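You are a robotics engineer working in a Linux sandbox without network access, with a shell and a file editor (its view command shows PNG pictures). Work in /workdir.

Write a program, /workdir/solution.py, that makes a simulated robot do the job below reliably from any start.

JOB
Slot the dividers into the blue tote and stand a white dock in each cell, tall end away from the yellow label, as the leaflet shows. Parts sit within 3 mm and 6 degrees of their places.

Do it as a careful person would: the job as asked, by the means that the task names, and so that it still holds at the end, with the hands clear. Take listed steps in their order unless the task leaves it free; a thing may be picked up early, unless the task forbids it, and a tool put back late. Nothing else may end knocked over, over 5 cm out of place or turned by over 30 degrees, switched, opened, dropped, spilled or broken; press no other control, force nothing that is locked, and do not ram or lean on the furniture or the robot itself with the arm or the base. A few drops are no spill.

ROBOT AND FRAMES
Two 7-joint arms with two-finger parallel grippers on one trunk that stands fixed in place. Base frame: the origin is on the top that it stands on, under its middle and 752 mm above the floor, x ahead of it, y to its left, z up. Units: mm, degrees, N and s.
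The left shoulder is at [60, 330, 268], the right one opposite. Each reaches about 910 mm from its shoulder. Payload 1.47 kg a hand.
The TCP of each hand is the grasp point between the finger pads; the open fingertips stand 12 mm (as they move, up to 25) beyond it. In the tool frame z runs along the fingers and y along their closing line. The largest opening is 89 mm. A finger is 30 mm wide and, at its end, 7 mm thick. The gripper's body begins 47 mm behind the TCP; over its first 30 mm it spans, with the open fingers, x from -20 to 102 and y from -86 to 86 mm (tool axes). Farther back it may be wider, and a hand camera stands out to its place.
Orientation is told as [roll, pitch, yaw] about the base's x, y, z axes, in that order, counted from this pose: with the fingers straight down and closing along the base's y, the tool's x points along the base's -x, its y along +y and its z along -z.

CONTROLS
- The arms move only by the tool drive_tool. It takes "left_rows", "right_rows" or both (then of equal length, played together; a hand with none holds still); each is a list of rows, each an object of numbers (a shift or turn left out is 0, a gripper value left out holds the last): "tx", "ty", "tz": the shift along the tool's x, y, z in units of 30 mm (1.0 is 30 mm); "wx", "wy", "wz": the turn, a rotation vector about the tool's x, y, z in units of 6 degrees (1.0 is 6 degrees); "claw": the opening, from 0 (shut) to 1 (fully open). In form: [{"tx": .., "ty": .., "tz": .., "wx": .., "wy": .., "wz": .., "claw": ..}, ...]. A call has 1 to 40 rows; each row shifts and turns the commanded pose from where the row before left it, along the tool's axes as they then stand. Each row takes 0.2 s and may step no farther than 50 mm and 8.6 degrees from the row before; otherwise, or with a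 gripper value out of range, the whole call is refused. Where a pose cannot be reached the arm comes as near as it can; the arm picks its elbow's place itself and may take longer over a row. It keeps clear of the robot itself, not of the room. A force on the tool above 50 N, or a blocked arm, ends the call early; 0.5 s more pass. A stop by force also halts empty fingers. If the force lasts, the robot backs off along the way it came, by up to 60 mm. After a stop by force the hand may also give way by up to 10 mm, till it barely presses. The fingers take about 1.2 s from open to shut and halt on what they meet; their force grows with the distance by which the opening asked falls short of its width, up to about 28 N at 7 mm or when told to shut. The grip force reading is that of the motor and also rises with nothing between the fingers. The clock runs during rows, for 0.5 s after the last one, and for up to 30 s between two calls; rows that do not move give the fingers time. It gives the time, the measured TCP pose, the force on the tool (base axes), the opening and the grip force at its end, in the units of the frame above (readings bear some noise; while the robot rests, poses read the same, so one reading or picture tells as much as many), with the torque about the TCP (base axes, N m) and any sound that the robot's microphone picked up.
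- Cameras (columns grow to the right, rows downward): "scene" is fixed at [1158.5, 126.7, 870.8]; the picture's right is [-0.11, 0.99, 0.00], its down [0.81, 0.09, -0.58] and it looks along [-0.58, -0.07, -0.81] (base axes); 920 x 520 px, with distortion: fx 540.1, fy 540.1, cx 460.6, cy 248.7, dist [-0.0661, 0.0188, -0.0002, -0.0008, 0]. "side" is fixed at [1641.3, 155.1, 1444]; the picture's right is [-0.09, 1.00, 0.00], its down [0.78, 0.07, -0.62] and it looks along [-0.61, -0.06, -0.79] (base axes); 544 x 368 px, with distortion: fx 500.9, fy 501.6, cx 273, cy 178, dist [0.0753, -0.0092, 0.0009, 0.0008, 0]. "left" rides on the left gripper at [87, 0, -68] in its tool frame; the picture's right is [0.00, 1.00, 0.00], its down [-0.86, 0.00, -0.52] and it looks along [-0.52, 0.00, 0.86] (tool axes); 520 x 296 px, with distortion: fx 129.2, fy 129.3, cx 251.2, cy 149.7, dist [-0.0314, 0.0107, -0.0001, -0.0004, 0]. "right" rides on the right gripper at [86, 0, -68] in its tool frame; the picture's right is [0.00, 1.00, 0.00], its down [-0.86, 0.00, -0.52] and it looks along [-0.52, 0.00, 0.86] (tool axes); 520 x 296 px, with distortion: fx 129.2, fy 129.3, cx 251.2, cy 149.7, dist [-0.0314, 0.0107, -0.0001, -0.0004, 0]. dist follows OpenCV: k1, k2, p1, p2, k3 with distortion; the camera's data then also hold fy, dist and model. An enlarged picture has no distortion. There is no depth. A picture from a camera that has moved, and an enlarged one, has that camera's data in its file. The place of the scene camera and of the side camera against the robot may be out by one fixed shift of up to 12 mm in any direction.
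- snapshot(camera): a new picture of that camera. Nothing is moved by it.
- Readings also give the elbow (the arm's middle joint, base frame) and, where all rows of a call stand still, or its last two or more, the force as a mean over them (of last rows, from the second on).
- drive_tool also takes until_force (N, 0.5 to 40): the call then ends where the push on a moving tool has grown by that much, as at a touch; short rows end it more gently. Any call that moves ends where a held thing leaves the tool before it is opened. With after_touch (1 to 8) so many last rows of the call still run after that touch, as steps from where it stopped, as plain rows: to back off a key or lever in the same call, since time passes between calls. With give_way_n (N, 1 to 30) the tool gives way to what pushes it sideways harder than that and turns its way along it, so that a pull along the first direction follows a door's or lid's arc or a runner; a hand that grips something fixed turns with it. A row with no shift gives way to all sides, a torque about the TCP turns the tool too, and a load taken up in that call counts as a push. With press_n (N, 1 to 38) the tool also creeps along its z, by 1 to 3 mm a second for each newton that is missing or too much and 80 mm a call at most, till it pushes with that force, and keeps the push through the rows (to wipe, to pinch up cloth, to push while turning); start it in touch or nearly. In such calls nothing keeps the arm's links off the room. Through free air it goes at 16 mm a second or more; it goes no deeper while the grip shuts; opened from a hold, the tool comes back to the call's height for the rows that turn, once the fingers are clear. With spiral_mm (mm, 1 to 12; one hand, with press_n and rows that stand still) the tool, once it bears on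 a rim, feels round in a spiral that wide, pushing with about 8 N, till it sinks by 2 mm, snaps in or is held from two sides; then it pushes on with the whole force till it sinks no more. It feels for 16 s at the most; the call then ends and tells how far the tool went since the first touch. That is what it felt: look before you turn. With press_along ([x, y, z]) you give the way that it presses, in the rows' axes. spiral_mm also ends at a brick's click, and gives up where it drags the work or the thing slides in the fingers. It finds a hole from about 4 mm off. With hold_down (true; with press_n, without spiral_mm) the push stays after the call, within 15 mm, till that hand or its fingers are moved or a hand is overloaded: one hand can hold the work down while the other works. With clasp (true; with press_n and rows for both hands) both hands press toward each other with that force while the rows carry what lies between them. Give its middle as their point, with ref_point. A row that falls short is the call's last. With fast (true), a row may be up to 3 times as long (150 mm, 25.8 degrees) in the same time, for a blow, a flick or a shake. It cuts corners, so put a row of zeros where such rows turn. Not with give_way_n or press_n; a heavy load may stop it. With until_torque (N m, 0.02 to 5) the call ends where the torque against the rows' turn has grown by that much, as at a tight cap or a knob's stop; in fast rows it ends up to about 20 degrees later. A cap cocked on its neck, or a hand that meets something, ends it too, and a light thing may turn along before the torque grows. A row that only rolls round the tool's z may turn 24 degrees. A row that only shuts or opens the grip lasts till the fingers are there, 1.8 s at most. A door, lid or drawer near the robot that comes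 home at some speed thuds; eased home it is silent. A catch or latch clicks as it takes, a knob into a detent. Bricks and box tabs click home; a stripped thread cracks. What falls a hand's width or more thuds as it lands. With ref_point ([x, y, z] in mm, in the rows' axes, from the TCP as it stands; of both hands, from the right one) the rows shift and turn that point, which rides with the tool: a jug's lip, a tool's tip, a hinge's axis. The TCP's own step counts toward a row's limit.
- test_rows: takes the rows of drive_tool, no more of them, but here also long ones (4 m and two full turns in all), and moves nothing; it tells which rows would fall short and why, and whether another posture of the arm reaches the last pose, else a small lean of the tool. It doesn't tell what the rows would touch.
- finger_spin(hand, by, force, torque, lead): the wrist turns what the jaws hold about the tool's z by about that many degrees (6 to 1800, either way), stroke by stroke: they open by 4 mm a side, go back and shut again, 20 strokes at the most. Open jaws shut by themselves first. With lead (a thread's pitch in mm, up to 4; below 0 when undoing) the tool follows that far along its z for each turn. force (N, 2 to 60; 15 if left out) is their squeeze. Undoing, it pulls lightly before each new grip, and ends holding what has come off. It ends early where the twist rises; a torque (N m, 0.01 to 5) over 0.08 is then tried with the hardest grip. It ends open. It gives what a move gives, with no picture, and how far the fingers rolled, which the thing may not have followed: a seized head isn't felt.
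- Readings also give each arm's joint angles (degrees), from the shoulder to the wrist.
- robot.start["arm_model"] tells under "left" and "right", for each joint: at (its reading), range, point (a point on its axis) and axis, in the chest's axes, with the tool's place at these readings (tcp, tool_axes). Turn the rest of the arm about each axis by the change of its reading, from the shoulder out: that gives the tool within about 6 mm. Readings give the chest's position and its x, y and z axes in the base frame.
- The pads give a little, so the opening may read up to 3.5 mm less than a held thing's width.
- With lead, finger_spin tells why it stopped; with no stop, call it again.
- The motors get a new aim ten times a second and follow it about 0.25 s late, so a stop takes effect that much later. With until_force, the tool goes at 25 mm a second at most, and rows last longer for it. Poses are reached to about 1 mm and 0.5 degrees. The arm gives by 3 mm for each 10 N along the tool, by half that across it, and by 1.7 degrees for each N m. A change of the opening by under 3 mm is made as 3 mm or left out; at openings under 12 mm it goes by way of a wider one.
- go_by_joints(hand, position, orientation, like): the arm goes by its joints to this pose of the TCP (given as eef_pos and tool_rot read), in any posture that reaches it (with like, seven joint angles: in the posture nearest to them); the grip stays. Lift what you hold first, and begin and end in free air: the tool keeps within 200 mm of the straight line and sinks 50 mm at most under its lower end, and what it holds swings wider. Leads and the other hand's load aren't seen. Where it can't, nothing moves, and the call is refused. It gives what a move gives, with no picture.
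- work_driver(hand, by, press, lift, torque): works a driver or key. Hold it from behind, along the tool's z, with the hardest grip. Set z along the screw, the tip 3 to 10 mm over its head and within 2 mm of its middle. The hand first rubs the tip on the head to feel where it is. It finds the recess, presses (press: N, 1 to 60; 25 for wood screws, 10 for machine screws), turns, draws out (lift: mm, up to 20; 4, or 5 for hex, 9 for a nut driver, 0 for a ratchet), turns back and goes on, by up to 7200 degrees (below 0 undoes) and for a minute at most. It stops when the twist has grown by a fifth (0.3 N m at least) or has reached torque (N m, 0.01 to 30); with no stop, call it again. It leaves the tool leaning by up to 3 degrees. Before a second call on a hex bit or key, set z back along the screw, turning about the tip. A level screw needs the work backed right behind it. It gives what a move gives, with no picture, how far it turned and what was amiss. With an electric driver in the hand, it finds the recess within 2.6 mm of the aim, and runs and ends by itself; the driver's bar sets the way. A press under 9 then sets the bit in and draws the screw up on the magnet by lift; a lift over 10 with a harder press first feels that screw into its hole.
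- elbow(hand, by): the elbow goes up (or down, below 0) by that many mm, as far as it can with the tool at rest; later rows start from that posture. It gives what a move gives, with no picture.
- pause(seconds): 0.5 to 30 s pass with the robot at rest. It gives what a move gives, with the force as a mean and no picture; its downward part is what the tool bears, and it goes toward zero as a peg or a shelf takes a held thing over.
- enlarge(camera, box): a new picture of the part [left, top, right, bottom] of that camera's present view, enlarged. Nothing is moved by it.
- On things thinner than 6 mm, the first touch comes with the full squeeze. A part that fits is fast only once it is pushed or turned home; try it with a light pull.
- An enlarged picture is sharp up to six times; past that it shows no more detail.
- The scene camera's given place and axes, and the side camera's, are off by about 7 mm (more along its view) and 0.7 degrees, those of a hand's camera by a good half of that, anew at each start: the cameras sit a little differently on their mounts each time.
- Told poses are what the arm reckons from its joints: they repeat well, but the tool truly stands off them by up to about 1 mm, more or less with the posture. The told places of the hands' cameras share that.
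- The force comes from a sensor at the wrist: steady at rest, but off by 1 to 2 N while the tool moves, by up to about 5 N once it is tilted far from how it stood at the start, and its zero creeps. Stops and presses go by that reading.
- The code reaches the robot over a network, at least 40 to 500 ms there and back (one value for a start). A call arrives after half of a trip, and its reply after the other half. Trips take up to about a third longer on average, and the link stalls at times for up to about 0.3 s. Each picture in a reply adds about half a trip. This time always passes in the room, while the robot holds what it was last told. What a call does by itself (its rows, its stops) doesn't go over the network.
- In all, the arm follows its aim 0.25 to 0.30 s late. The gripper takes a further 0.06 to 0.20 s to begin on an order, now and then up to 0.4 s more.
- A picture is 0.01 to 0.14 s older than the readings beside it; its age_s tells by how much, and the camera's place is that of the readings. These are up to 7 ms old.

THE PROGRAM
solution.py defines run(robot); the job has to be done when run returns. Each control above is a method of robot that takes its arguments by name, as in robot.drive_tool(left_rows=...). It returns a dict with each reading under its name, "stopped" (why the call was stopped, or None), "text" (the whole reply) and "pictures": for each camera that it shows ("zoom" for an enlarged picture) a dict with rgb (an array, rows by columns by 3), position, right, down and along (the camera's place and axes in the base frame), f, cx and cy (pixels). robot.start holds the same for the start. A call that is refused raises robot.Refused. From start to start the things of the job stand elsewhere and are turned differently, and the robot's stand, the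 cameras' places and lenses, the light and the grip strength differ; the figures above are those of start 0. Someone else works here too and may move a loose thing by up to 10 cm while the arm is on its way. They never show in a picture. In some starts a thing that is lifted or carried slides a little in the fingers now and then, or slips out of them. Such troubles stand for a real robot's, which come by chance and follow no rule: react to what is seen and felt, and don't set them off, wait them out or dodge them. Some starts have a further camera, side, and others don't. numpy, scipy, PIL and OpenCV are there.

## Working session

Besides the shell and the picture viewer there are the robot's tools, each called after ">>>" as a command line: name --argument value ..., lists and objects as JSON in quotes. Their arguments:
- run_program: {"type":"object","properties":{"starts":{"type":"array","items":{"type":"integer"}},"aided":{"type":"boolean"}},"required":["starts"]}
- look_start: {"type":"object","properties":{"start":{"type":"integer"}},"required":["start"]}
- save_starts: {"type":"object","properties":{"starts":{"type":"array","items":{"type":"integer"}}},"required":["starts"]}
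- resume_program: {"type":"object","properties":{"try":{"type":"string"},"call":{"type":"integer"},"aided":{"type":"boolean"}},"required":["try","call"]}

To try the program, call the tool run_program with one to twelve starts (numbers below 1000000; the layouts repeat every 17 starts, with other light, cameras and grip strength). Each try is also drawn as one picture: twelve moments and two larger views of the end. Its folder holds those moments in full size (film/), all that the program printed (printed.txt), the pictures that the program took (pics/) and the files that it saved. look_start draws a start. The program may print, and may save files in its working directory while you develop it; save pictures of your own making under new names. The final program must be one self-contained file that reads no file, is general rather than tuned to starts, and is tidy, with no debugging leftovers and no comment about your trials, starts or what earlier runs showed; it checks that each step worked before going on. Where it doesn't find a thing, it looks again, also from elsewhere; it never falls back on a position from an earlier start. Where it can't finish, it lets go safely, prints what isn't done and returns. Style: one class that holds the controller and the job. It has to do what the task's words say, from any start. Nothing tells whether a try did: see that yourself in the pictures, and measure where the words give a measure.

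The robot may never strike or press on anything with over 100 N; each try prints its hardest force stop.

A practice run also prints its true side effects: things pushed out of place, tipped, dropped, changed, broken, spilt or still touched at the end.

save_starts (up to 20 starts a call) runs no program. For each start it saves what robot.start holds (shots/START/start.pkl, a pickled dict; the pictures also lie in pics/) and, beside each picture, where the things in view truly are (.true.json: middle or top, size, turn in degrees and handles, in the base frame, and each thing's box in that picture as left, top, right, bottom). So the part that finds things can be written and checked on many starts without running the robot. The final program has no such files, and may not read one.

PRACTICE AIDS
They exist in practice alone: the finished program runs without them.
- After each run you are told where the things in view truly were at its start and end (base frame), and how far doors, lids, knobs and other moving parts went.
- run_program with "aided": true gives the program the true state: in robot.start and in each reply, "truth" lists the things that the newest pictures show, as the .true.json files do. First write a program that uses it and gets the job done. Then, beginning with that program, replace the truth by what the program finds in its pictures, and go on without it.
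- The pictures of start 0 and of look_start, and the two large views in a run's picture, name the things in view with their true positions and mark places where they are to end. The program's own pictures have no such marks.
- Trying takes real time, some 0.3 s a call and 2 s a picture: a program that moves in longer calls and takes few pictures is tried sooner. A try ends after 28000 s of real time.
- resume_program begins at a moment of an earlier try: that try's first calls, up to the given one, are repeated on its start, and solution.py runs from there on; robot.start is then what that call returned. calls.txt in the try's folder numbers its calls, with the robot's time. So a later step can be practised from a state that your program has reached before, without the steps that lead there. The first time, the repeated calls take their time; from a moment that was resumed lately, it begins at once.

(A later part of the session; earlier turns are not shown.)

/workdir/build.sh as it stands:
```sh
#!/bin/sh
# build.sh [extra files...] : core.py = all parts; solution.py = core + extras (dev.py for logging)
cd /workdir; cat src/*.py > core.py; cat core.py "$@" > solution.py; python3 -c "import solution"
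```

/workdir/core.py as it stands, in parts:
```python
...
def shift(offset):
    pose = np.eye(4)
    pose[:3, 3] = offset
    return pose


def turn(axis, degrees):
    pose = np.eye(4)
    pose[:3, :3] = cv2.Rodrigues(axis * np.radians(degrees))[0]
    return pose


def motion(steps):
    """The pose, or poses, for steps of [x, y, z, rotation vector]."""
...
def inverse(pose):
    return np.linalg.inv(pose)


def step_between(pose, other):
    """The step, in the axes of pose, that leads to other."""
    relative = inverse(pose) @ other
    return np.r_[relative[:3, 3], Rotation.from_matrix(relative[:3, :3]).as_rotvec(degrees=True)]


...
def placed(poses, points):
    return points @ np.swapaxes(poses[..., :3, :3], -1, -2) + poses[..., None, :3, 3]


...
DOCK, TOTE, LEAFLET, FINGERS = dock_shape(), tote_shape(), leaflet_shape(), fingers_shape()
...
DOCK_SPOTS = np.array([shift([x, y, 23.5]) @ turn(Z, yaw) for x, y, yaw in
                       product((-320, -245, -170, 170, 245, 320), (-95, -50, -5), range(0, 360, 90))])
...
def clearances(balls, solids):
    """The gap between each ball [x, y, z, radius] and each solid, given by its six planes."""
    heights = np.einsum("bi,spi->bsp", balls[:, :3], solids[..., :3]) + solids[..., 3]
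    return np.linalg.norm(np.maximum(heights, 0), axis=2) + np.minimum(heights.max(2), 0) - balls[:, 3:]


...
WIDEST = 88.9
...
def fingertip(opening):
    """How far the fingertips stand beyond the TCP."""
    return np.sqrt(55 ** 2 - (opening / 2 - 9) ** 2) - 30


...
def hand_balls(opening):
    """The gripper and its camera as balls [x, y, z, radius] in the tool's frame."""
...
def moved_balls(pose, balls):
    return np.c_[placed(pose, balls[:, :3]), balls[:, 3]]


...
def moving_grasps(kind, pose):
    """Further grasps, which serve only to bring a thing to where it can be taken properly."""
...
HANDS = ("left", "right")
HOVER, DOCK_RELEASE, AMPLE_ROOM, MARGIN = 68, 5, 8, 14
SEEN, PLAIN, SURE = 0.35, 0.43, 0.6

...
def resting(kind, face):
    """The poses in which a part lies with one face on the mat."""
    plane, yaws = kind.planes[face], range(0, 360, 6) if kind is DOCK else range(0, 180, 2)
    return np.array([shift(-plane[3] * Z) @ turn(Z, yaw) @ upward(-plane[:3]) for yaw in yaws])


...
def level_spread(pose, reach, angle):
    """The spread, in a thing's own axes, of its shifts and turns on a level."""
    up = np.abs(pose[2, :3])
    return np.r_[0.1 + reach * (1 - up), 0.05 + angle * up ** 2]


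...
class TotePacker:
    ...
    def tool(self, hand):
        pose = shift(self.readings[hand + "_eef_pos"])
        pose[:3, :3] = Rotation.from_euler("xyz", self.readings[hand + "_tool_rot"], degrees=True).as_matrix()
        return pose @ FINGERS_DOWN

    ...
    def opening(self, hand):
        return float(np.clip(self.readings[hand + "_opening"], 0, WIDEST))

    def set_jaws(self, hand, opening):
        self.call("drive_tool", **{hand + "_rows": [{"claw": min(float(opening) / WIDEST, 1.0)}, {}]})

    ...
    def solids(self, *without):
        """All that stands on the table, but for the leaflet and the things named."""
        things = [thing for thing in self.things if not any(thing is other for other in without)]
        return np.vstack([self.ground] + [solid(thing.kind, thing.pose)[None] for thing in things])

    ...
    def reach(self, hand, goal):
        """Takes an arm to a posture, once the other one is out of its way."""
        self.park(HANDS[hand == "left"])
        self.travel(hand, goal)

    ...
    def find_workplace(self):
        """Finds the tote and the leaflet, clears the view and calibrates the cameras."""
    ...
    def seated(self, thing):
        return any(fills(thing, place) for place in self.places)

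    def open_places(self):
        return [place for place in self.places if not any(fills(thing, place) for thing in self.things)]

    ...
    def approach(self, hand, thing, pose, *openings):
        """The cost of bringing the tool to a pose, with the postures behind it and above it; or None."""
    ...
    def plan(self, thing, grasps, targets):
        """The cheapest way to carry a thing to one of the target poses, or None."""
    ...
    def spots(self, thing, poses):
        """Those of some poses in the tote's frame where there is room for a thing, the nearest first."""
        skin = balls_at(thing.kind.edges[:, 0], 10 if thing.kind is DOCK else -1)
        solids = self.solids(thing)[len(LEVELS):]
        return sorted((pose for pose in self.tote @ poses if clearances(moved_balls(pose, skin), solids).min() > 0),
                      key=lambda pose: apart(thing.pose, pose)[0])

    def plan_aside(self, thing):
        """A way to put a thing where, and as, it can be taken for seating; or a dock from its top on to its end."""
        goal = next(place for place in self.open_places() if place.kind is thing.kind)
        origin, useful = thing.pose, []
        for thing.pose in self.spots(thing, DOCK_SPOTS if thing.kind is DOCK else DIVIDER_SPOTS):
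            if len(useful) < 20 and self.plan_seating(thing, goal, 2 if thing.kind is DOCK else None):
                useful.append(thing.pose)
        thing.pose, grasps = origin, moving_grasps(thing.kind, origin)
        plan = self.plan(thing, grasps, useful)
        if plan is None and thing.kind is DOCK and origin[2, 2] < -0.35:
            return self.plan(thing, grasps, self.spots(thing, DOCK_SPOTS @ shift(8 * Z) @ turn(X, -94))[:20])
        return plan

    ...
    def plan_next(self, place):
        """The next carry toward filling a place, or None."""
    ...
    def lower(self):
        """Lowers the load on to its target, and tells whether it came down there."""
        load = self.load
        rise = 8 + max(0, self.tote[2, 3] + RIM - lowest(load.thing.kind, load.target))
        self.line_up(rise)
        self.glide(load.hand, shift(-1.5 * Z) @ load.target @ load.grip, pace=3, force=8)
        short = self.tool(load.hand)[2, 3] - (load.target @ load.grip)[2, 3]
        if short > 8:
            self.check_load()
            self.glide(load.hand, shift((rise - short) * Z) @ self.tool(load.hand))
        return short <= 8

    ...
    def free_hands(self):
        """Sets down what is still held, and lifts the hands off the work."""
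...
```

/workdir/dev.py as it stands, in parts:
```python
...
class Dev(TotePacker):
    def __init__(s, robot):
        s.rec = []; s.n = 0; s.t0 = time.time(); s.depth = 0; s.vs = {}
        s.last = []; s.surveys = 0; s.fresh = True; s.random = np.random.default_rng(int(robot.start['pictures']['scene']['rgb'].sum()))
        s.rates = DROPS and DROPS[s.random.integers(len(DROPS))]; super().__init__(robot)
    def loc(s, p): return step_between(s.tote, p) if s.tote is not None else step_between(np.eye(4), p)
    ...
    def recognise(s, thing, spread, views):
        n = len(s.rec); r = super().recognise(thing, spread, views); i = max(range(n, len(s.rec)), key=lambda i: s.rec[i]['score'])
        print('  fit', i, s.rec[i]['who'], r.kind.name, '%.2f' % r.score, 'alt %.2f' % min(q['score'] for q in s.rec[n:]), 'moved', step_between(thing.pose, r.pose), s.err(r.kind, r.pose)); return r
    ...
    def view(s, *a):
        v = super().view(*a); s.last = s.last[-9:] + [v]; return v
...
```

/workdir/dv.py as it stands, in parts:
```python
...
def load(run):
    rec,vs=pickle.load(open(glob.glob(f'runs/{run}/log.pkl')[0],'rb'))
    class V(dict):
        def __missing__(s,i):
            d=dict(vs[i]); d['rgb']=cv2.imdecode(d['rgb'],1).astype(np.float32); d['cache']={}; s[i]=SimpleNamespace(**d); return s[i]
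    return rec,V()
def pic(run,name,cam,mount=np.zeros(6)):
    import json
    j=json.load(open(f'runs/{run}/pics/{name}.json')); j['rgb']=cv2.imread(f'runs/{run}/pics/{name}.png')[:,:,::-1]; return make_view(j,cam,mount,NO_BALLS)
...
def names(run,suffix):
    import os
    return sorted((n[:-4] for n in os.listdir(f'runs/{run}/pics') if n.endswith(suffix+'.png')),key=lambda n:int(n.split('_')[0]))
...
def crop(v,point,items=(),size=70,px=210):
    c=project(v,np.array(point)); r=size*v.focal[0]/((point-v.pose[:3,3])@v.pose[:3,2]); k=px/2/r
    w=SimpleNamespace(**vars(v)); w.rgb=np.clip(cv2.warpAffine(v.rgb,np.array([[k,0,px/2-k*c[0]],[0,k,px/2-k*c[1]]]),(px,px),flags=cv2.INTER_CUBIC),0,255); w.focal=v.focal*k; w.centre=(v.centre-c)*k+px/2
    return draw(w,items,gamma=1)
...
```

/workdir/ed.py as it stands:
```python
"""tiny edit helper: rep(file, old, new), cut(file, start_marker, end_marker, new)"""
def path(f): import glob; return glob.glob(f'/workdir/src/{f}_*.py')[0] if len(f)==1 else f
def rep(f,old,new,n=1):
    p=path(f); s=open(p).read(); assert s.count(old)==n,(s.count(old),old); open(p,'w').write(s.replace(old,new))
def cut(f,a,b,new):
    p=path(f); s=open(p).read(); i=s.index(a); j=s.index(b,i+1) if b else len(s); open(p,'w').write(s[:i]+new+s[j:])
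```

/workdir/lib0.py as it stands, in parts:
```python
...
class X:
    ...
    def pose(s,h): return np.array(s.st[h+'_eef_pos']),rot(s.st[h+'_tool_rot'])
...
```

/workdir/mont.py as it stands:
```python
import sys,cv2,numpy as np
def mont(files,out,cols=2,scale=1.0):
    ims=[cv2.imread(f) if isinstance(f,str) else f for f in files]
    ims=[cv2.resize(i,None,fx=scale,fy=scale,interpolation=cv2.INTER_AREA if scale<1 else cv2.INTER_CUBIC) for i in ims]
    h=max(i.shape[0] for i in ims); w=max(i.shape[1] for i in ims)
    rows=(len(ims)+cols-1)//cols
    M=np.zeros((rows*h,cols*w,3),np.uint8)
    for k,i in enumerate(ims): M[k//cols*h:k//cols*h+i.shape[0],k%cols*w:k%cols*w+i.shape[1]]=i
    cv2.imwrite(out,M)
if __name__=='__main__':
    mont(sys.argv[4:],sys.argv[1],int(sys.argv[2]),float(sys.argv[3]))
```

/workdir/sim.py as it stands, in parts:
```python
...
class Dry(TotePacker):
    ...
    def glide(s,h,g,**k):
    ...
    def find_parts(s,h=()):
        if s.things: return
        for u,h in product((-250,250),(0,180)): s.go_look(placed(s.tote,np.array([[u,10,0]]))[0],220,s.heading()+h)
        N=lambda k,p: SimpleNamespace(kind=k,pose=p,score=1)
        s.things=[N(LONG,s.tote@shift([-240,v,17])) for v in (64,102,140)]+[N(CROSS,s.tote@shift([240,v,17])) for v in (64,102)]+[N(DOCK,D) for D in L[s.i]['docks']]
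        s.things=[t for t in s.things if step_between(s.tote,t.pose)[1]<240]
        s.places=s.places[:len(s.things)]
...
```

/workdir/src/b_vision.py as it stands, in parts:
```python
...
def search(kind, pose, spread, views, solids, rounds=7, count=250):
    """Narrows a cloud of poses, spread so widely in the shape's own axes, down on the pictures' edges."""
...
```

```bash
cd /workdir && cat t26.py; python3 t26.py 026 | head -5;  python3 t26.py 018 | head -5; cat ev.py
```

```text
from dv import *
import re
rows=[]
for run in runs(sys.argv[1]):
    rec,V=load(run); F=rec[-1]['tote']; T=next(r['truth'] for r in rec[::-1] if len(r['truth'])>=16); H=final_tote(T,F); G=true_tote(rec)
    if H is None: continue
    H=G@shift(.75*step_between(G,H)[:3])
    for blk in open(f'runs/{run}/log.txt').read().split('PICK')[1:]:
        m=re.search(r'fit (\d+) put dock',blk); L=[int(i) for i in re.findall(r'fit (\d+) line_up dock',blk)]; low=re.search(r'lower True \[(.*?)\]',blk)
        if not m or not low: continue
        b=rec[int(m[1])]; q=step_between(F,b['pose'])[:2]
        if np.abs(q).max()>100: continue
        n=lambda r:min((t for t in r['truth']),key=lambda t:np.linalg.norm(t['centre']-r['out'][:3,3]))
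        true=step_between(H,shift(n(b)['centre']))[:2]-q; a=rec[L[-1]]
        if np.abs(true).max()>6: continue
        tilt=sum(step_between(rec[i]['pose'],rec[i]['out'])[3] for i in L); tv=sum(step_between(rec[i]['pose'],rec[i]['out'])[4] for i in L)
        cam=step_between(b['out'],V[a['views'][0]].pose)[:3]; V.clear()
        hv=(step_between(F,a['out'])[:2])-step_between(H,shift(n(a)['centre']))[:2]
        rows.append(np.r_[true,step_between(F,b['out'])[:2]-q,np.array(low[1].split(),float)[:2],hv,tilt,tv,np.sign(cam[1]),float(re.search(r'lean (\d+)',blk)[1]),int(run.split('start')[1])])
A=np.array(rows); np.set_printoptions(precision=2); print('true(2) seen(2) lower(2) hovererr(2) tiltx tilty camside lean'); print(len(A),A.mean(0),A.std(0),sep='\n')
for s in (-1,1):
  for l in (0,1):
    m=(A[:,10]==s)&((A[:,11]>7)==l)
    if m.any(): print(s,l,m.sum(),A[m].mean(0),A[m].std(0)[:4])
for k,cols in ((0,[4,6,9]),(1,[5,7,8]),(2,[4,9]),(3,[5,8])):
    M=np.c_[np.ones(len(A)),A[:,cols]]; c=np.linalg.lstsq(M,A[:,k],rcond=None)[0]; print(k,cols,c,(A[:,k]-M@c).std().round(2))
print('put vis err',(A[:,2:4]-A[:,:2]).mean(0),(A[:,2:4]-A[:,:2]).std(0),'worst',np.sort(np.hypot(A[:,0],A[:,1]))[-6:])
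true(2) seen(2) lower(2) hovererr(2) tiltx tilty camside lean
125
[  0.01   1.5    0.38   1.38   0.02  -0.06   0.06  -0.07   0.1    0.14  -0.15   5.27 222.02]
[0.59 0.79 0.64 0.69 0.42 0.42 0.41 0.55 0.72 0.57 0.99 9.41 3.16]
-1 0 57 [  0.01   1.54   0.38   1.41   0.09  -0.08   0.12  -0.13   0.35   0.09  -1.     0.3  222.12] [0.5  0.72 0.47 0.6 ]
true(2) seen(2) lower(2) hovererr(2) tiltx tilty camside lean
136
[-0.08  0.14  0.57  0.12  0.16 -0.11  0.19  0.43  2.26  0.56 -0.37  5.17 19.1 ]
[0.87 0.99 0.64 0.89 0.44 0.47 0.68 0.7  1.69 0.57 0.93 9.34 4.16]
-1 0 74 [ 0.07 -0.11  0.75 -0.01  0.23 -0.08  0.18  0.43  3.41  0.6  -1.    0.19 19.38] [0.83 0.82 0.54 0.86]
"""true final errors of seated parts from aided logs: python3 ev.py RUN [v]"""
from dv import *
def errs(T,G):
    out=[]
    for t in T:
        k=next(k for k in (DOCK,LONG,CROSS) if k.name in t['name']); P=inverse(G)@shift(t['centre'])@turn(Z,t['yaw'])
        i=min((i for i in range(17) if PLACES[i][0] is k),key=lambda i:np.linalg.norm(PLACES[i][1][:3,3]-P[:3,3])); m=360 if k is DOCK else 180
        out.append(np.r_[i,P[:3,3]-PLACES[i][1][:3,3],(step_between(PLACES[i][1],P)[5]+m/2)%m-m/2])
    return np.array(out)
if __name__=='__main__':
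  A=[];B=[]
  for run in runs(sys.argv[1]):
    rec,V=load(run); G=true_tote(rec); F=rec[-1]['tote']; T=next(r['truth'] for r in rec[::-1] if len(r['truth'])>=16); E=errs([t for t in T if 'dock' in t['name'] or 'divider' in t['name']],G); D=E[E[:,0]>4]; d=np.hypot(D[:,1],D[:,2])
    print(run[4:],'mean',D[:,1:].mean(0),'sd',D[:,1:].std(0),'worst',np.sort(d)[-3:],'yaw %.0f'%np.abs(D[:,4]).max(),'div %.1f'%np.linalg.norm(E[E[:,0]<5,1:4],axis=1).max())
    if d.max()<6:
      A+=list(D)
      for a,b in zip(rec,rec[1:]):
        if a['who']=='line_up' and b['who']=='put' and a['kind']=='dock' and np.abs(step_between(F,b['pose'])[:2]).max()<100:
            n=lambda r:min((t for t in r['truth']),key=lambda t:np.linalg.norm(t['centre']-r['out'][:3,3])); q=step_between(F,b['pose'])[:2]
            row=np.r_[step_between(F,a['out'])[:2]-q,step_between(G,shift(n(a)['centre']))[:2]-q,step_between(F,b['out'])[:2]-q,step_between(G,shift(n(b)['centre']))[:2]-q]
            if np.abs(row).max()<8: B.append(row)
  A=np.array(A); B=np.array(B); rms=lambda x:np.round(np.r_[x.mean(0),x.std(0)],2).tolist()
  print('all',rms(A[:,1:3]),'hover seen',rms(B[:,:2]),'hover true',rms(B[:,2:4]),'hover vis err',rms(B[:,:2]-B[:,2:4]),'put vis err',rms(B[:,4:6]-B[:,6:8]),'hover->put true',rms(B[:,6:8]-B[:,2:4]),'seen',rms(B[:,4:6]-B[:,:2]),'put seen',rms(B[:,4:6]),sep='\n' if 0 else ' ')
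  if len(sys.argv)>2:
    for i in range(5,17): print(PLACES[i][1][:2,3],rms(A[A[:,0]==i,1:3]))
```

```bash
cd /workdir && cat > t45.py <<'E'
"""landing shift vs drop height etc"""
from dv import *
import re
rows=[]
for run in sum((runs(p) for p in sys.argv[1].split(',')),[]):
    rec,V=load(run); F=rec[-1]['tote']
    for blk in open(f'runs/{run}/log.txt').read().split('PICK')[1:]:
        m=re.search(r'fit (\d+) put dock',blk); L=[int(i) for i in re.findall(r'fit (\d+) line_up dock',blk)]; low=re.search(r'lower True \[(.*?)\] opening (\S+)',blk)
        if not m or not low: continue
        b=rec[int(m[1])]; a=rec[L[-1]]; e=step_between(b['pose'],b['out']); lo=np.array(low[1].split(),float)@(inverse(F)@b['pose'])[:3,:3]; q=step_between(F,b['pose'])[:2]
        x=re.search(r'TRY (\S+) (\S+)',blk)
        rows.append(np.r_[e[:2]-lo[:2],lo[2],float(low[2]),float(re.search(r'cost (\S+)',blk)[1]),float(re.search(r'lean (\d+)',blk)[1]),q,np.abs(q).max()>100,(float(x[1]),float(x[2])) if x else (0,0)])
A=np.array(rows); np.set_printoptions(precision=2); A=A[np.abs(A[:,:2]).max(1)<6]
for name,c in (('cost',A[:,4].round()),('z',A[:,2].round()),('open',(A[:,3]*2).round()/2),('v',(A[:,7]/73).round()*(1-A[:,8])+9*A[:,8]),('a',A[:,9]),('b',A[:,10])):
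    print(name,*['%s: n%d %.2f+-%.2f |'%(k,(c==k).sum(),A[c==k,1].mean(),A[c==k,1].std()) for k in np.unique(c)])
print(np.histogram(A[:,1],np.arange(-2,4,.5)))
E
python3 t45.py 026
```

```text
cost -2.0: n96 1.50+-0.57 | -1.0: n2 0.97+-0.36 | 2.0: n23 1.04+-0.81 | 3.0: n1 1.01+-0.00 | 4.0: n2 -0.72+-0.14 | 5.0: n4 0.06+-0.43 | 6.0: n14 1.66+-0.64 | 7.0: n4 0.18+-0.12 | 9.0: n1 -0.24+-0.00 | 14.0: n1 1.17+-0.00 | 16.0: n2 1.79+-0.32 |
z -3.0: n9 0.71+-0.41 | -2.0: n76 1.23+-0.61 | -1.0: n44 1.85+-0.49 | -0.0: n12 1.06+-1.19 | 1.0: n4 0.48+-0.73 | 2.0: n5 0.52+-0.25 |
open 33.0: n2 0.09+-1.23 | 33.5: n1 0.44+-0.00 | 34.0: n3 1.08+-1.24 | 34.5: n3 1.37+-0.07 | 35.0: n46 1.47+-0.56 | 35.5: n76 1.48+-0.63 | 36.0: n5 1.51+-0.33 | 40.5: n1 1.01+-0.00 | 42.0: n1 -0.64+-0.00 | 60.0: n1 1.17+-0.00 | 63.0: n1 -0.59+-0.00 | 63.5: n5 0.04+-0.47 | 64.5: n4 0.42+-0.43 | 65.0: n1 -0.24+-0.00 |
v -1.0: n47 1.39+-0.70 | 0.0: n44 1.58+-0.65 | 1.0: n45 1.35+-0.57 | 9.0: n14 0.19+-0.61 |
a 0.0: n150 1.32+-0.75 |
b 0.0: n150 1.32+-0.75 |
(array([ 0,  1,  4,  3, 13, 22, 37, 45, 21,  3,  1]), array([-2. , -1.5, -1. , -0.5,  0. ,  0.5,  1. ,  1.5,  2. ,  2.5,  3. ,  3.5]))
```

```bash
cd /workdir && python3 - <<'E'
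from ed import *
rep('e','HOVER, DOCK_RELEASE, AMPLE_ROOM, MARGIN = 68, 5, 8, 14\n','''HOVER, AMPLE_ROOM, MARGIN = 68, 8, 14
# The fingers don't fit into a cell, so a dock is let go just above the floor; it lands a little toward its tall end.
DOCK_RELEASE, DOCK_SKID = 5, 1.4
''')
rep('f','''        self.glide(load.hand, shift(-1.5 * Z) @ load.target @ load.grip, pace=3, force=8)
''','''        end = shift(-1.5 * Z) @ load.target @ shift(-DOCK_SKID * (load.thing.kind is DOCK) * Y)
        self.glide(load.hand, end @ load.grip, pace=3, force=8)
''')
E
./build.sh dev.py; cat t39.py; cat sim.py | head -40; ls runs/026_start216/pics | grep -E "^3[45][0-9]_.*png" | xargs
```

```text
"""planning for fallen parts seen in logs: t39.py RUN ; prints the plan chosen for each adopted stray"""
from sim import *
import re
from multiprocessing import Pool
def job(run):
    rec,V=load(run); n=int(run[9:])%17; d=Dry(n); d.find_workplace(); out=[]; seen=[]
    for i,r in enumerate(rec):
        if r['who']!='hunt' or not r['fallen']: continue
        j=max(k for k in range(i) if rec[k]['who']!='survey'); C=[q for q in rec[j+1:i] if any(q['kind'] in t['name'] and np.linalg.norm(t['centre']-q['out'][:3,3])<5 for t in r['lost'])]
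        if not C or len(r['lost'])>2: continue
        q=max(C,key=lambda q:q['score']); M=d.tote@inverse(r['tote']); th=SimpleNamespace(kind=K[q['kind']],pose=M@q['out'],score=1)
        if any(apart(th.pose,p)[0]<6 for p in seen): continue
        seen.append(th.pose); th=d.fit(th.kind,th.pose)
        d.things=[SimpleNamespace(kind=K[k],pose=M@p,score=.6) for k,p in r['things']]+[th]; t=time.time()
        pl=next(p for p in d.open_places() if p.kind is th.kind); p=d.plan_seating(th,pl) or d.plan_aside(th)
        print(run[9:],i,th.kind.name[:5],step_between(d.tote,th.pose).round(),p and (p.hand[0],'%.1f %.1f %.1f'%(p.hold.cost,p.taking.cost,p.leaving.cost),p.hold.width,p.hold.opening,(p.hold.held@shift(fingertip(p.hold.width)*Z))[:3,3]),'%.0fs'%(time.time()-t),flush=True)
with Pool(2) as p: p.map(job,runs(sys.argv[1]),1)
"""planner-only dry run on the saved layouts"""
from dv import *
L=pickle.load(open('layouts.pkl','rb'))
class Rb:
    class Refused(Exception): pass
class Dry(TotePacker):
    def __init__(s,i):
        r=Rb(); r.start=pickle.load(open(f'shots/{i}/start.pkl','rb')); super().__init__(r); s.i=i; s.log=[]; s.moves=0
    def setj(s,h,q):
        p=skeleton(s.arms[h],q)[0]; s.readings[h+'_joint angles']=q; s.readings[h+'_eef_pos']=p[:3,3]; s.readings[h+'_tool_rot']=Rotation.from_matrix((p@FINGERS_DOWN)[:3,:3]).as_euler('xyz',degrees=True)
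    def call(s,c,**a): s.moves+=1; s.setj(a['hand'],np.array(a['like']))
    def glide(s,h,g,**k):
        q=s.joints(h); a=s.tool(h); st=step_between(a,g)
        for f in (.25,.5,.75,1):
            q=solve(s.arms[h],a@motion(st*f),q)
            if q is None: s.log.append('!noik'); return True
            if s.rests and s.places and not getattr(s,'lf',0):
                r=s.room(h,[q],hand_balls(s.opening(h)),NO_SOLIDS)
                if r<0: s.log.append('!%.0f'%r)
        s.setj(h,q); return True
    def set_jaws(s,h,o): s.readings[h+'_opening']=min(WIDEST,max(o,getattr(s,'w',0)))
    def view(s,c,p=None): return make_view(s.robot.start['pictures'][c],c,s.mounts[c],s.body({h:a.at for h,a in s.arms.items()}))
    def calibrate_hand(s,h): pass
    def calibrate_fixed(s,c):
        s.tote=L[s.i]['F']; super().calibrate_fixed(c)
    def find_leaflet(s,views):
        super().find_leaflet([v for v in views if v.camera!='side']); s.log.append(str(step_between(L[s.i]['F'],s.leaflet)[[0,1,2,5]].round()))
    def measure_tote(s):
        for h in (90,-90): s.go_look(s.tote[:3,3],140,s.heading()+h)
    def find_parts(s,h=()):
        if s.things: return
        for u,h in product((-250,250),(0,180)): s.go_look(placed(s.tote,np.array([[u,10,0]]))[0],220,s.heading()+h)
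        N=lambda k,p: SimpleNamespace(kind=k,pose=p,score=1)
        s.things=[N(LONG,s.tote@shift([-240,v,17])) for v in (64,102,140)]+[N(CROSS,s.tote@shift([240,v,17])) for v in (64,102)]+[N(DOCK,D) for D in L[s.i]['docks']]
        s.things=[t for t in s.things if step_between(s.tote,t.pose)[1]<240]
        s.places=s.places[:len(s.things)]
    def fit(s,k,p,*a):
        f=settled(k,inverse(s.tote)@p); return SimpleNamespace(kind=k,pose=p if f is None else s.tote@f,score=1)
    def tote_views(s,*a): return []
    def free_hands(s): raise KeyError
340_zoom.png 341_zoom.png 342_zoom.png 348_zoom.png 349_zoom.png 350_zoom.png 351_zoom.png 354_zoom.png
```

```bash
cd /workdir && rm -f v/a.png; python3 - <<'E'
from dv import *
r='026_start216'; ims=[]
for n in ('348','349','350','351','354'):
    v=pic(r,n+'_zoom','left'); ims.append(crop(v,np.array([587,140,51.]),(),70,260))
mont(ims,'v/a.png',5,1)
E
grep -n "^TOTE" runs/026_start216/log.txt | cut -c1-120
```

```text
6:TOTE [558.2 219.7   4.   -0.   -0.   45.1] leaflet [ 71.  185.6  -9.    0.    0.    1.8] {'scene': array([ 4.3, 10.5, 
```

View /workdir/v/a.png

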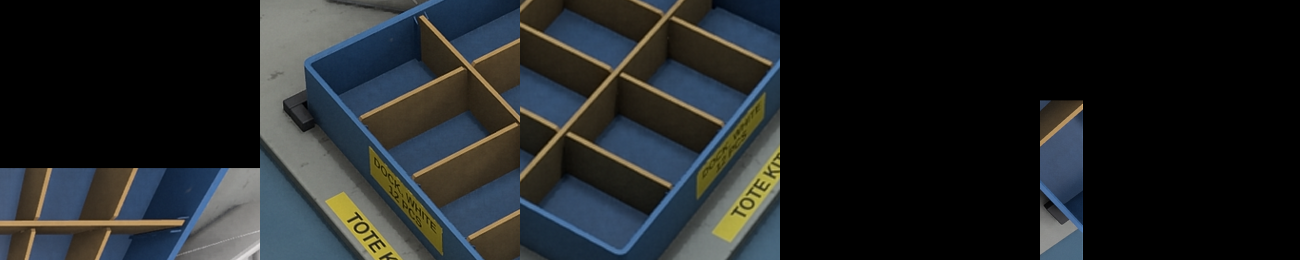

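```bash
cd /workdir && rm -f v/a.png; python3 - <<'E'
from dv import *
r='026_start216'; ims=[]
for n in names(r,'_zoom')[-13:-7]:
    v=pic(r,n,'left'); ims.append(crop(v,np.array([587,140,51.]),(),70,240))
mont(ims,'v/a.png',6,1)
E
cat > t46.py <<'E'
from sim import *
def setup(n,seated):
    d=Dry(n%17); d.find_workplace(); d.find_parts(); N=lambda k,p: SimpleNamespace(kind=k,pose=p,score=1)
    for pl in d.places[:seated]:
        t=min((t for t in d.things if t.kind is pl.kind and not d.seated(t)),key=lambda t:t.pose[0,3]); t.pose=pl.pose
    return d
def desc(p): return p and (p.hand[0],'%.1f %.1f %.1f'%(p.hold.cost,p.taking.cost,p.leaving.cost),p.hold.width,p.hold.opening,(p.hold.held@shift(fingertip(p.hold.width)*Z))[:3,3])
if __name__=='__main__':
    d=setup(216,10); th=next(t for t in d.things if not d.seated(t)); th.pose=d.tote@motion([-34.7,-78.2,48.3,47.2,107.1,-93.]); print((inverse(d.tote)@th.pose)[:3,:3].round(2))
    for h in moving_grasps(DOCK,th.pose):
        p=th.pose@h.start
        if p[2,2]<-.45 and h.start[0,1]+h.start[1,1]>0: print(h.width,h.start[:3,2].round(2),'%.2f'%p[2,2],[clearances(moved_balls(p,hand_balls(min(o,WIDEST))),d.solids(th)).min().round(1) for o in (h.opening,h.width)],[bool(d.approach(x,th,p,h.opening,h.width)) for x in HANDS])
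    print(desc(d.plan_aside(th)))
E
python3 t46.py
```

```text
[[-0.7  0.7 -0. ]
 [ 0.1  0.1 -1. ]
 [-0.7 -0.7 -0.1]]
37 [-0.   0.9 -0.5] -0.51 [np.float64(-9.1), np.float64(-6.0)] [False, False]
37 [-0.   0.9 -0.5] -0.51 [np.float64(-6.5), np.float64(-4.2)] [False, False]
37 [-0.   0.9 -0.5] -0.51 [np.float64(-3.6), np.float64(-1.3)] [False, False]
37 [-0.   1.  -0.3] -0.61 [np.float64(-6.6), np.float64(-4.5)] [False, False]
37 [-0.   1.  -0.3] -0.61 [np.float64(-0.5), np.float64(-2.4)] [False, False]
37 [-0.   1.  -0.3] -0.61 [np.float64(4.2), np.float64(3.0)] [True, True]
37 [-0.  1. -0.] -0.67 [np.float64(-3.9), np.float64(-2.2)] [False, False]
37 [-0.  1. -0.] -0.67 [np.float64(3.2), np.float64(1.0)] [True, True]
37 [-0.  1. -0.] -0.67 [np.float64(7.7), np.float64(6.9)] [True, True]
37 [-0.   1.   0.3] -0.68 [np.float64(-3.2), np.float64(-4.5)] [False, False]
37 [-0.   1.   0.3] -0.68 [np.float64(3.7), np.float64(0.6)] [True, False]
37 [-0.   1.   0.3] -0.68 [np.float64(8.6), np.float64(6.2)] [True, False]
37 [-0.   0.9  0.5] -0.65 [np.float64(-3.7), np.float64(-4.5)] [False, False]
37 [-0.   0.9  0.5] -0.65 [np.float64(1.7), np.float64(-1.9)] [True, False]
37 [-0.   0.9  0.5] -0.65 [np.float64(5.7), np.float64(2.3)] [True, False]
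37 [-0.   0.7  0.7] -0.57 [np.float64(-9.5), np.float64(-3.7)] [False, False]
37 [-0.   0.7  0.7] -0.57 [np.float64(-2.4), np.float64(-2.3)] [False, False]
37 [-0.   0.7  0.7] -0.57 [np.float64(0.4), np.float64(-1.1)] [True, False]
37 [-0.   0.5  0.9] -0.46 [np.float64(-13.3), np.float64(-11.1)] [False, False]
37 [-0.   0.5  0.9] -0.46 [np.float64(-11.8), np.float64(-7.9)] [False, False]
37 [-0.   0.5  0.9] -0.46 [np.float64(-9.6), np.float64(-5.9)] [False, False]
61 [ 0.5 -0.   0.9] -0.49 [np.float64(-21.4), np.float64(-21.4)] [False, False]
61 [ 0.5 -0.   0.9] -0.49 [np.float64(-19.5), np.float64(-19.5)] [False, False]
61 [ 0.5 -0.   0.9] -0.49 [np.float64(-17.4), np.float64(-17.4)] [False, False]
61 [ 0.7 -0.   0.7] -0.62 [np.float64(-7.6), np.float64(-7.6)] [False, False]
61 [ 0.7 -0.   0.7] -0.62 [np.float64(-3.7), np.float64(-5.5)] [False, False]
61 [ 0.7 -0.   0.7] -0.62 [np.float64(-3.1), np.float64(-2.0)] [False, False]
61 [ 0.9 -0.   0.5] -0.70 [np.float64(-4.6), np.float64(-7.5)] [False, False]
61 [ 0.9 -0.   0.5] -0.70 [np.float64(1.0), np.float64(-2.7)] [False, False]
61 [ 0.9 -0.   0.5] -0.70 [np.float64(4.6), np.float64(-1.7)] [True, False]
61 [ 1.  -0.   0.3] -0.74 [np.float64(-2.4), np.float64(-6.1)] [False, False]
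61 [ 1.  -0.   0.3] -0.74 [np.float64(4.1), np.float64(-3.0)] [False, False]
61 [ 1.  -0.   0.3] -0.74 [np.float64(8.1), np.float64(-1.4)] [True, False]
61 [ 1. -0.  0.] -0.73 [np.float64(-0.4), np.float64(-4.5)] [False, False]
61 [ 1. -0.  0.] -0.73 [np.float64(5.2), np.float64(-2.0)] [False, False]
61 [ 1. -0.  0.] -0.73 [np.float64(9.6), np.float64(-2.7)] [False, False]
61 [ 1.  -0.  -0.3] -0.67 [np.float64(-2.5), np.float64(-6.4)] [False, False]
61 [ 1.  -0.  -0.3] -0.67 [np.float64(1.5), np.float64(-3.4)] [False, False]
61 [ 1.  -0.  -0.3] -0.67 [np.float64(5.3), np.float64(-3.8)] [False, False]
61 [ 0.9 -0.  -0.5] -0.56 [np.float64(-12.7), np.float64(-8.1)] [False, False]
61 [ 0.9 -0.  -0.5] -0.56 [np.float64(-6.6), np.float64(-3.1)] [False, False]
61 [ 0.9 -0.  -0.5] -0.56 [np.float64(-4.9), np.float64(-3.8)] [False, False]
None
```

View /workdir/v/a.png

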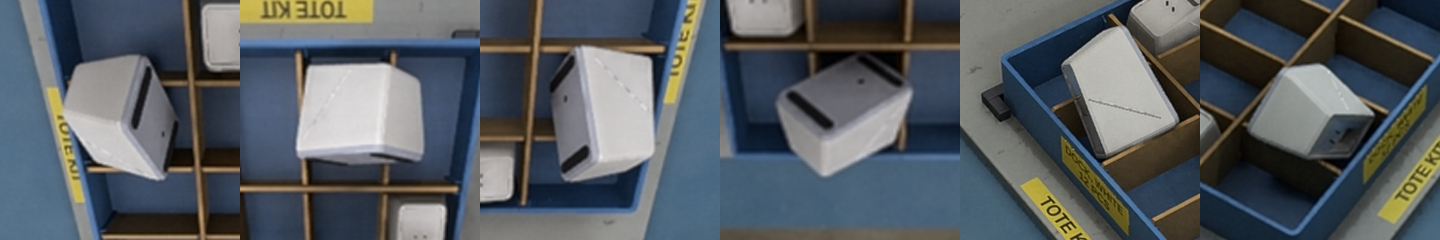

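```bash
cd /workdir && python3 - <<'E'
from ed import *
rep('f','''        """A way to put a thing where, and as, it can be taken for seating; or a dock from its top on to its end."""''','''        """A way to put a thing where, and as, it can be taken for seating; a fallen dock may be laid there first."""''')
rep('f','''origin[2, 2] < -0.35:
            return self.plan(thing, grasps, self.spots(thing, DOCK_SPOTS @ shift(8 * Z) @ turn(X, -94))[:20])
''','''origin[2, 2] < 0.7:
            falls_over = [inverse(resting(DOCK, 4)[0]) @ resting(DOCK, face)[0] for face in range(4)]
            return self.plan(thing, grasps, [spot @ fall for spot, fall in product(useful[:12], falls_over)])
''')
E
./build.sh dev.py; time python3 t46.py | tail -1; cat x3.py; cat runs/021_*/printed.txt | head -40 | cut -c1-200
```

```text
('l', '12.9 0.0 0.0', 37, 63, array([ -2.9, -14.3,  -3.7]))

def run(robot):
    ims = []
    def shot():
        r = robot.pause(seconds=.5); r.update(robot.enlarge(camera='left', box=[170, 110, 340, 207])); a = r['pictures']['zoom']['rgb']; p = np.array(r['left_eef_pos'])
        v = make_view(robot.snapshot(camera='scene')['pictures']['scene'], 'scene', np.zeros(6), NO_BALLS); c = project(v, p).astype(int)
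        b = robot.enlarge(camera='scene', box=[int(c[0]) - 77, int(c[1]) - 43, int(c[0]) + 77, int(c[1]) + 43])['pictures']['zoom']['rgb']
        ims.append(np.vstack([a[:, 60:460], b[110:406, 260:660]]))
        print(p, r['left_opening'], r['left_wrist_force'], [(t['centre'], t['tilt'], t['yaw']) for t in r['truth'] if 'long' in t['name'] and t['tilt'] > 5])
    def go(n, ty, tz, a, b):
        r = robot.drive_tool(left_rows=[dict(ty=ty / 30 / n, tz=tz / 30 / n, claw=(a + (b - a) * (k + 1) / n) / 88.9) for k in range(n)], until_force=15); print(r['stopped'])
    go(4, -12, 0, 62, 40); go(5, 0, 14, 40, 40); shot()
    go(4, 0, -1, 40, 22); shot()
    go(6, 0, -6, 22, 12); shot()
    go(10, 0, -16, 12, 12); shot()
    robot.drive_tool(left_rows=[dict(claw=0), {}]); shot()
    cv2.imwrite('x.png', cv2.resize(np.hstack(ims)[:, :, ::-1], None, fx=.65, fy=.65, interpolation=cv2.INTER_AREA))
None
None
[488.  175.6  52.6] 39.5 [0.1, -0.8, 0.0] [([530.0, 223.0, 48.0], 90, 44.0)]
None
[488.6 175.5  53.7] 22.0 [0.3, -0.9, -0.1] [([532.0, 222.0, 50.0], 82, 44.0)]
None
[491.4 172.5  57.6] 12.2 [0.3, -0.7, -0.4] [([537.0, 219.0, 56.0], 62, 44.0)]
None
[499.7 163.9  69.1] 12.2 [0.5, -0.5, -0.1] [([535.0, 220.0, 55.0], 66, 43.0)]
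[499.3 165.8  73.8] 2.7 [-3.4, 2.2, 11.7] [([535.0, 222.0, 59.0], 48, 44.0)]
real	0m13.150s
user	0m13.135s
sys	0m0.372s
```

```bash
cd /workdir && cat > x5.py <<'E'
def run(robot):
    sys.stdout = open('log.txt', 'w', buffering=1); d = Dev(robot); out=[]
    try:
        d.free_hands(); d.find_workplace(); d.find_parts([d.tote[:3,3]]); place=d.open_places()[0]; plan=d.plan_next(place); hand,thing,hold=plan.hand,plan.thing,plan.hold
        d.reach(hand, plan.taking.behind); F=lambda: np.array(d.readings[hand+'_wrist_force'])
        for pre,draw in [(12,15),(12,0),(12,12),(8,15),(12,18),(20,12),(12,15),(12,12),(8,15),(12,21),(12,15),(12,12)]:
            d.set_jaws(hand, 70); views=[d.view(hand, placed(thing.pose, 1.3 * thing.kind.corners))]; thing.pose=d.recognise(thing, level_spread(thing.pose, 5, 3), views).pose
            start=thing.pose@hold.start; d.set_jaws(hand,hold.opening); d.glide(hand,start@shift(-53*Z)); d.glide(hand,start,pace=4,force=6); d.set_jaws(hand,pre); f1=F()
            d.glide(hand,start@shift(-draw*Z),pace=1.5); d.set_jaws(hand,0); f2=F(); o=d.opening(hand); end=d.tool(hand); d.glide(hand,shift(30*Z)@end); d.view(hand)
            T=min((t for t in d.readings['truth'] if 'divider' in t['name'] and 5<t['tilt']<175),key=lambda t:np.linalg.norm(t['centre']-d.tool(hand)[:3,3]))
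            out.append(f"{pre} {draw} {d.loc(thing.pose)[:3]} {f1} {f2} open {o} {d.opening(hand)} tips at {step_between(d.tool(hand),shift(T['centre']))[2]-fingertip(2.4):.1f} tilt {T['tilt']}")
            if d.opening(hand)<1: break
            d.glide(hand,shift(Z)@end,force=4); d.set_jaws(hand,14); d.glide(hand,d.tool(hand)@shift(6*Z),force=4); d.set_jaws(hand,50); d.glide(hand,start@shift(-HOVER*Z))
    except Exception: traceback.print_exc(file=sys.__stdout__)
    sys.stdout = sys.__stdout__; print(*out,sep='\n')
E
./build.sh dev.py x5.py; grep -n "lean 4[0-9] w 2.4" runs/02[23]_*/log.txt | grep cross | cut -c1-150; (while true; do echo $(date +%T) $(free -m | sed -n 2p) $(ps -eo rss,cmd --sort=-rss | sed -n 2p | cut -c1-80); sleep 20; done > /tmp/mem.txt 2>&1 &) 
```

```text
(no output)
```

>>> resume_program --try "023_start209" --call 182 --aided true

```text
start 209: the program crashed; ended at 314 s after 0 calls; force stops 0; side effects: none; picture: runs/027_start209/film.png
truly, at the start (base frame, mm): long divider middle [358.0, 35.0, 17.0], turned 38.0 degrees; long divider middle [335.0, 65.0, 17.0], turned 38.0 degrees; long divider middle [311.0, 95.0, 17.0], turned 38.0 degrees; cross divider middle [736.0, 331.0, 17.0], turned 38.0 degrees; cross divider middle [712.0, 361.0, 17.0], turned 38.0 degrees; white charging dock middle [512.0, -43.0, 24.0], turned 43.0 degrees; white charging dock middle [449.0, -92.0, 24.0], turned 38.0 degrees; white charging dock middle [382.0, -176.0, 24.0], turned 56.0 degrees; white charging dock middle [457.0, 26.0, 24.0], turned 42.0 degrees; white charging dock middle [397.0, -21.0, 24.0], turned 39.0 degrees; white charging dock middle [337.0, -68.0, 24.0], turned 35.0 degrees; white charging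 dock middle [775.0, 163.0, 24.0], turned 39.0 degrees; white charging dock middle [859.0, 157.0, 22.0], turned 33.0 degrees; white charging dock middle [702.0, 415.0, 24.0], turned 105.0 degrees; white charging dock middle [721.0, 233.0, 24.0], turned 42.0 degrees; white charging dock middle [780.0, 279.0, 24.0], turned 36.0 degrees
truly, at the end (base frame, mm): long divider middle [358.0, 35.0, 17.0], turned 38.0 degrees; long divider middle [587.0, 133.0, 41.0], turned 38.0 degrees; long divider middle [627.0, 166.0, 21.0], turned -52.0 degrees; cross divider middle [736.0, 331.0, 17.0], turned 38.0 degrees; cross divider middle [712.0, 361.0, 17.0], turned 38.0 degrees; white charging dock middle [512.0, -43.0, 24.0], turned 43.0 degrees; white charging dock middle [449.0, -92.0, 24.0], turned 38.0 degrees; white charging dock middle [382.0, -176.0, 24.0], turned 56.0 degrees; white charging dock middle [457.0, 26.0, 24.0], turned 42.0 degrees; white charging dock middle [397.0, -21.0, 24.0], turned 39.0 degrees; white charging dock middle [337.0, -68.0, 24.0], turned 35.0 degrees; white charging dock middle [775.0, 163.0, 24.0], turned 39.0 degrees; white charging dock middle [859.0, 157.0, 22.0], turned 33.0 degrees; white charging dock middle [702.0, 415.0, 24.0], turned 105.0 degrees; white charging dock middle [721.0, 233.0, 24.0], turned 42.0 degrees; white charging dock middle [780.0, 279.0, 24.0], turned 36.0 degrees
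Traceback (most recent call last):
  File "solution.py", line 1427, in run
    sys.stdout = open('log.txt', 'w', buffering=1); d = Dev(robot); out=[]
                                                        ~~~^^^^^^^
  File "solution.py", line 1348, in __init__
    s.last = []; s.surveys = 0; s.fresh = True; s.random = np.random.default_rng(int(robot.start['pictures']['scene']['rgb'].sum()))
                                                                                     ~~~~~~~~~~~~~~~~~~~~~~~^^^^^^^^^
KeyError: 'scene'
```

```bash
cd /workdir && python3 - <<'E'
from ed import *
rep('dev.py',"""        s.rec = []; s.n = 0;""","""        if 'scene' not in robot.start['pictures']:
            robot.start['pictures'] = {}
            for c in ('scene', 'left', 'right', 'side'):
                with suppress(Exception): q = robot.snapshot(camera=c); robot.start['pictures'][c] = q['pictures'][c]
        s.rec = []; s.n = 0;""")
E
./build.sh dev.py x5.py
```

```text
(no output)
```

>>> resume_program --try "023_start209" --call 182 --aided true

```text
start 209: the program ran to its end; ended at 443 s after 66 calls; force stops 0; side effects: none; picture: runs/028_start209/film.png
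truly, at the start (base frame, mm): long divider middle [358.0, 35.0, 17.0], turned 38.0 degrees; long divider middle [335.0, 65.0, 17.0], turned 38.0 degrees; long divider middle [311.0, 95.0, 17.0], turned 38.0 degrees; cross divider middle [736.0, 331.0, 17.0], turned 38.0 degrees; cross divider middle [712.0, 361.0, 17.0], turned 38.0 degrees; white charging dock middle [512.0, -43.0, 24.0], turned 43.0 degrees; white charging dock middle [449.0, -92.0, 24.0], turned 38.0 degrees; white charging dock middle [382.0, -176.0, 24.0], turned 56.0 degrees; white charging dock middle [457.0, 26.0, 24.0], turned 42.0 degrees; white charging dock middle [397.0, -21.0, 24.0], turned 39.0 degrees; white charging dock middle [337.0, -68.0, 24.0], turned 35.0 degrees; white charging dock middle [775.0, 163.0, 24.0], turned 39.0 degrees; white charging dock middle [859.0, 157.0, 22.0], turned 33.0 degrees; white charging dock middle [702.0, 415.0, 24.0], turned 105.0 degrees; white charging dock middle [721.0, 233.0, 24.0], turned 42.0 degrees; white charging dock middle [780.0, 279.0, 24.0], turned 36.0 degrees
truly, at the end (base frame, mm): long divider middle [358.0, 35.0, 17.0], turned 38.0 degrees; long divider middle [587.0, 133.0, 41.0], turned 38.0 degrees; long divider middle [627.0, 166.0, 21.0], turned -52.0 degrees; cross divider middle [736.0, 331.0, 17.0], turned 38.0 degrees; cross divider middle [712.0, 361.0, 17.0], turned 38.0 degrees; white charging dock middle [512.0, -43.0, 24.0], turned 43.0 degrees; white charging dock middle [449.0, -92.0, 24.0], turned 38.0 degrees; white charging dock middle [382.0, -176.0, 24.0], turned 56.0 degrees; white charging dock middle [457.0, 26.0, 24.0], turned 42.0 degrees; white charging dock middle [397.0, -21.0, 24.0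], turned 39.0 degrees; white charging dock middle [337.0, -68.0, 24.0], turned 35.0 degrees; white charging dock middle [775.0, 163.0, 24.0], turned 39.0 degrees; white charging dock middle [859.0, 157.0, 22.0], turned 33.0 degrees; white charging dock middle [702.0, 415.0, 24.0], turned 105.0 degrees; white charging dock middle [721.0, 233.0, 24.0], turned 42.0 degrees; white charging dock middle [780.0, 279.0, 24.0], turned 36.0 degrees
Traceback (most recent call last):
  File "solution.py", line 1436, in run
    d.set_jaws(hand, 70); views=[d.view(hand, placed(thing.pose, 1.3 * thing.kind.corners))]; thing.pose=d.recognise(thing, level_spread(thing.pose, 5, 3), views).pose
                                                                                                         ~~~~~~~~~~~^^^^^^^^^^^^^^^^^^^^^^^^^^^^^^^^^^^^^^^^^^^^^^
  File "solution.py", line 1394, in recognise
    n = len(s.rec); r = super().recognise(thing, spread, views); i = max(range(n, len(s.rec)), key=lambda i: s.rec[i]['score'])
                        ~~~~~~~~~~~~~~~~~^^^^^^^^^^^^^^^^^^^^^^
  File "solution.py", line 973, in recognise
    return max((self.fit(thing.kind, pose, spread, views, thing) for pose in poses), key=lambda seen: seen.score)
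  File "solution.py", line 973, in <genexpr>
    return max((self.fit(thing.kind, pose, spread, views, thing) for pose in poses), key=lambda seen: seen.score)
                ~~~~~~~~^^^^^^^^^^^^^^^^^^^^^^^^^^^^^^^^^^^^^^^^
  File "solution.py", line 1376, in fit
    r = super().fit(kind, pose, spread, views, *without); who = [f.name for f in traceback.extract_stack() if f.name in ('pick', 'put', 'line_up', 'survey', 'inspect')][-1]
                                                                ~~~~~~~~~~~~~~~~~~~~~~~~~~~~~~~~~~~~~~~~~~~~~~~~~~~~~~~~~~~~~~~~~~~~~~~~~~~~~~~~~~~~~~~~~~~~~~~~~~~~~~~~^^^^
IndexError: list index out of range
```

```bash
cd /workdir && sed -i "s/'survey', 'inspect')/'survey', 'run')/" dev.py; ./build.sh dev.py x5.py; tail -12 /tmp/mem.txt | cut -c1-170
```

```text
(no output)
```

>>> resume_program --try "023_start209" --call 182 --aided true

```text
start 209: the program ran to its end; ended at 563 s after 134 calls; force stops 0; side effects: none; picture: runs/029_start209/film.png
truly, at the start (base frame, mm): long divider middle [358.0, 35.0, 17.0], turned 38.0 degrees; long divider middle [335.0, 65.0, 17.0], turned 38.0 degrees; long divider middle [311.0, 95.0, 17.0], turned 38.0 degrees; cross divider middle [736.0, 331.0, 17.0], turned 38.0 degrees; cross divider middle [712.0, 361.0, 17.0], turned 38.0 degrees; white charging dock middle [512.0, -43.0, 24.0], turned 43.0 degrees; white charging dock middle [449.0, -92.0, 24.0], turned 38.0 degrees; white charging dock middle [382.0, -176.0, 24.0], turned 56.0 degrees; white charging dock middle [457.0, 26.0, 24.0], turned 42.0 degrees; white charging dock middle [397.0, -21.0, 24.0], turned 39.0 degrees; white charging dock middle [337.0, -68.0, 24.0], turned 35.0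 degrees; white charging dock middle [775.0, 163.0, 24.0], turned 39.0 degrees; white charging dock middle [859.0, 157.0, 22.0], turned 33.0 degrees; white charging dock middle [702.0, 415.0, 24.0], turned 105.0 degrees; white charging dock middle [721.0, 233.0, 24.0], turned 42.0 degrees; white charging dock middle [780.0, 279.0, 24.0], turned 36.0 degrees
truly, at the end (base frame, mm): long divider middle [358.0, 35.0, 17.0], turned 38.0 degrees; long divider middle [589.0, 141.0, 29.0], turned 25.0 degrees; long divider middle [628.0, 165.0, 21.0], turned -52.0 degrees; cross divider middle [736.0, 331.0, 17.0], turned 38.0 degrees; cross divider middle [712.0, 361.0, 17.0], turned 38.0 degrees; white charging dock middle [512.0, -43.0, 24.0], turned 43.0 degrees; white charging dock middle [449.0, -92.0, 24.0], turned 38.0 degrees; white charging dock middle [382.0, -176.0, 24.0], turned 56.0 degrees; white charging dock middle [457.0, 26.0, 24.0], turned 42.0 degrees; white charging dock middle [397.0, -21.0, 24.0], turned 39.0 degrees; white charging dock middle [337.0, -68.0, 24.0], turned 35.0 degrees; white charging dock middle [775.0, 163.0, 24.0], turned 39.0 degrees; white charging dock middle [860.0, 156.0, 22.0], turned 33.0 degrees; white charging dock middle [702.0, 415.0, 24.0], turned 105.0 degrees; white charging dock middle [721.0, 233.0, 24.0], turned 42.0 degrees; white charging dock middle [780.0, 279.0, 24.0], turned 36.0 degrees
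12 15 [-0.   1.1 40.7] [-0.7 -0.2  1.1] [-0.9  0.2  4.7] open 2.2 2.2 tips at -13.3 tilt 43
12 0 [ 0.7 -3.1 40.9] [-1.6  1.1  4.4] [-4.9  3.5 13.1] open 2.2 2.2 tips at -23.5 tilt 43
12 12 [ 1.8 -1.  40.8] [-0.1 -0.4  0.6] [-1.6  1.1  3. ] open 2.2 2.2 tips at -18.6 tilt 43
8 15 [ 3.  -6.1 41. ] [-0.9 -0.2  0.9] [-0.3  0.9  1.9] open 2.2 2.2 tips at -18.5 tilt 43
12 18 [ -2.3 -13.   41.2] [ 0.2 -0.7 -0.5] [ 0.  -0.5 -0.5] open 0.0 0.0 tips at 44.4 tilt 93
```

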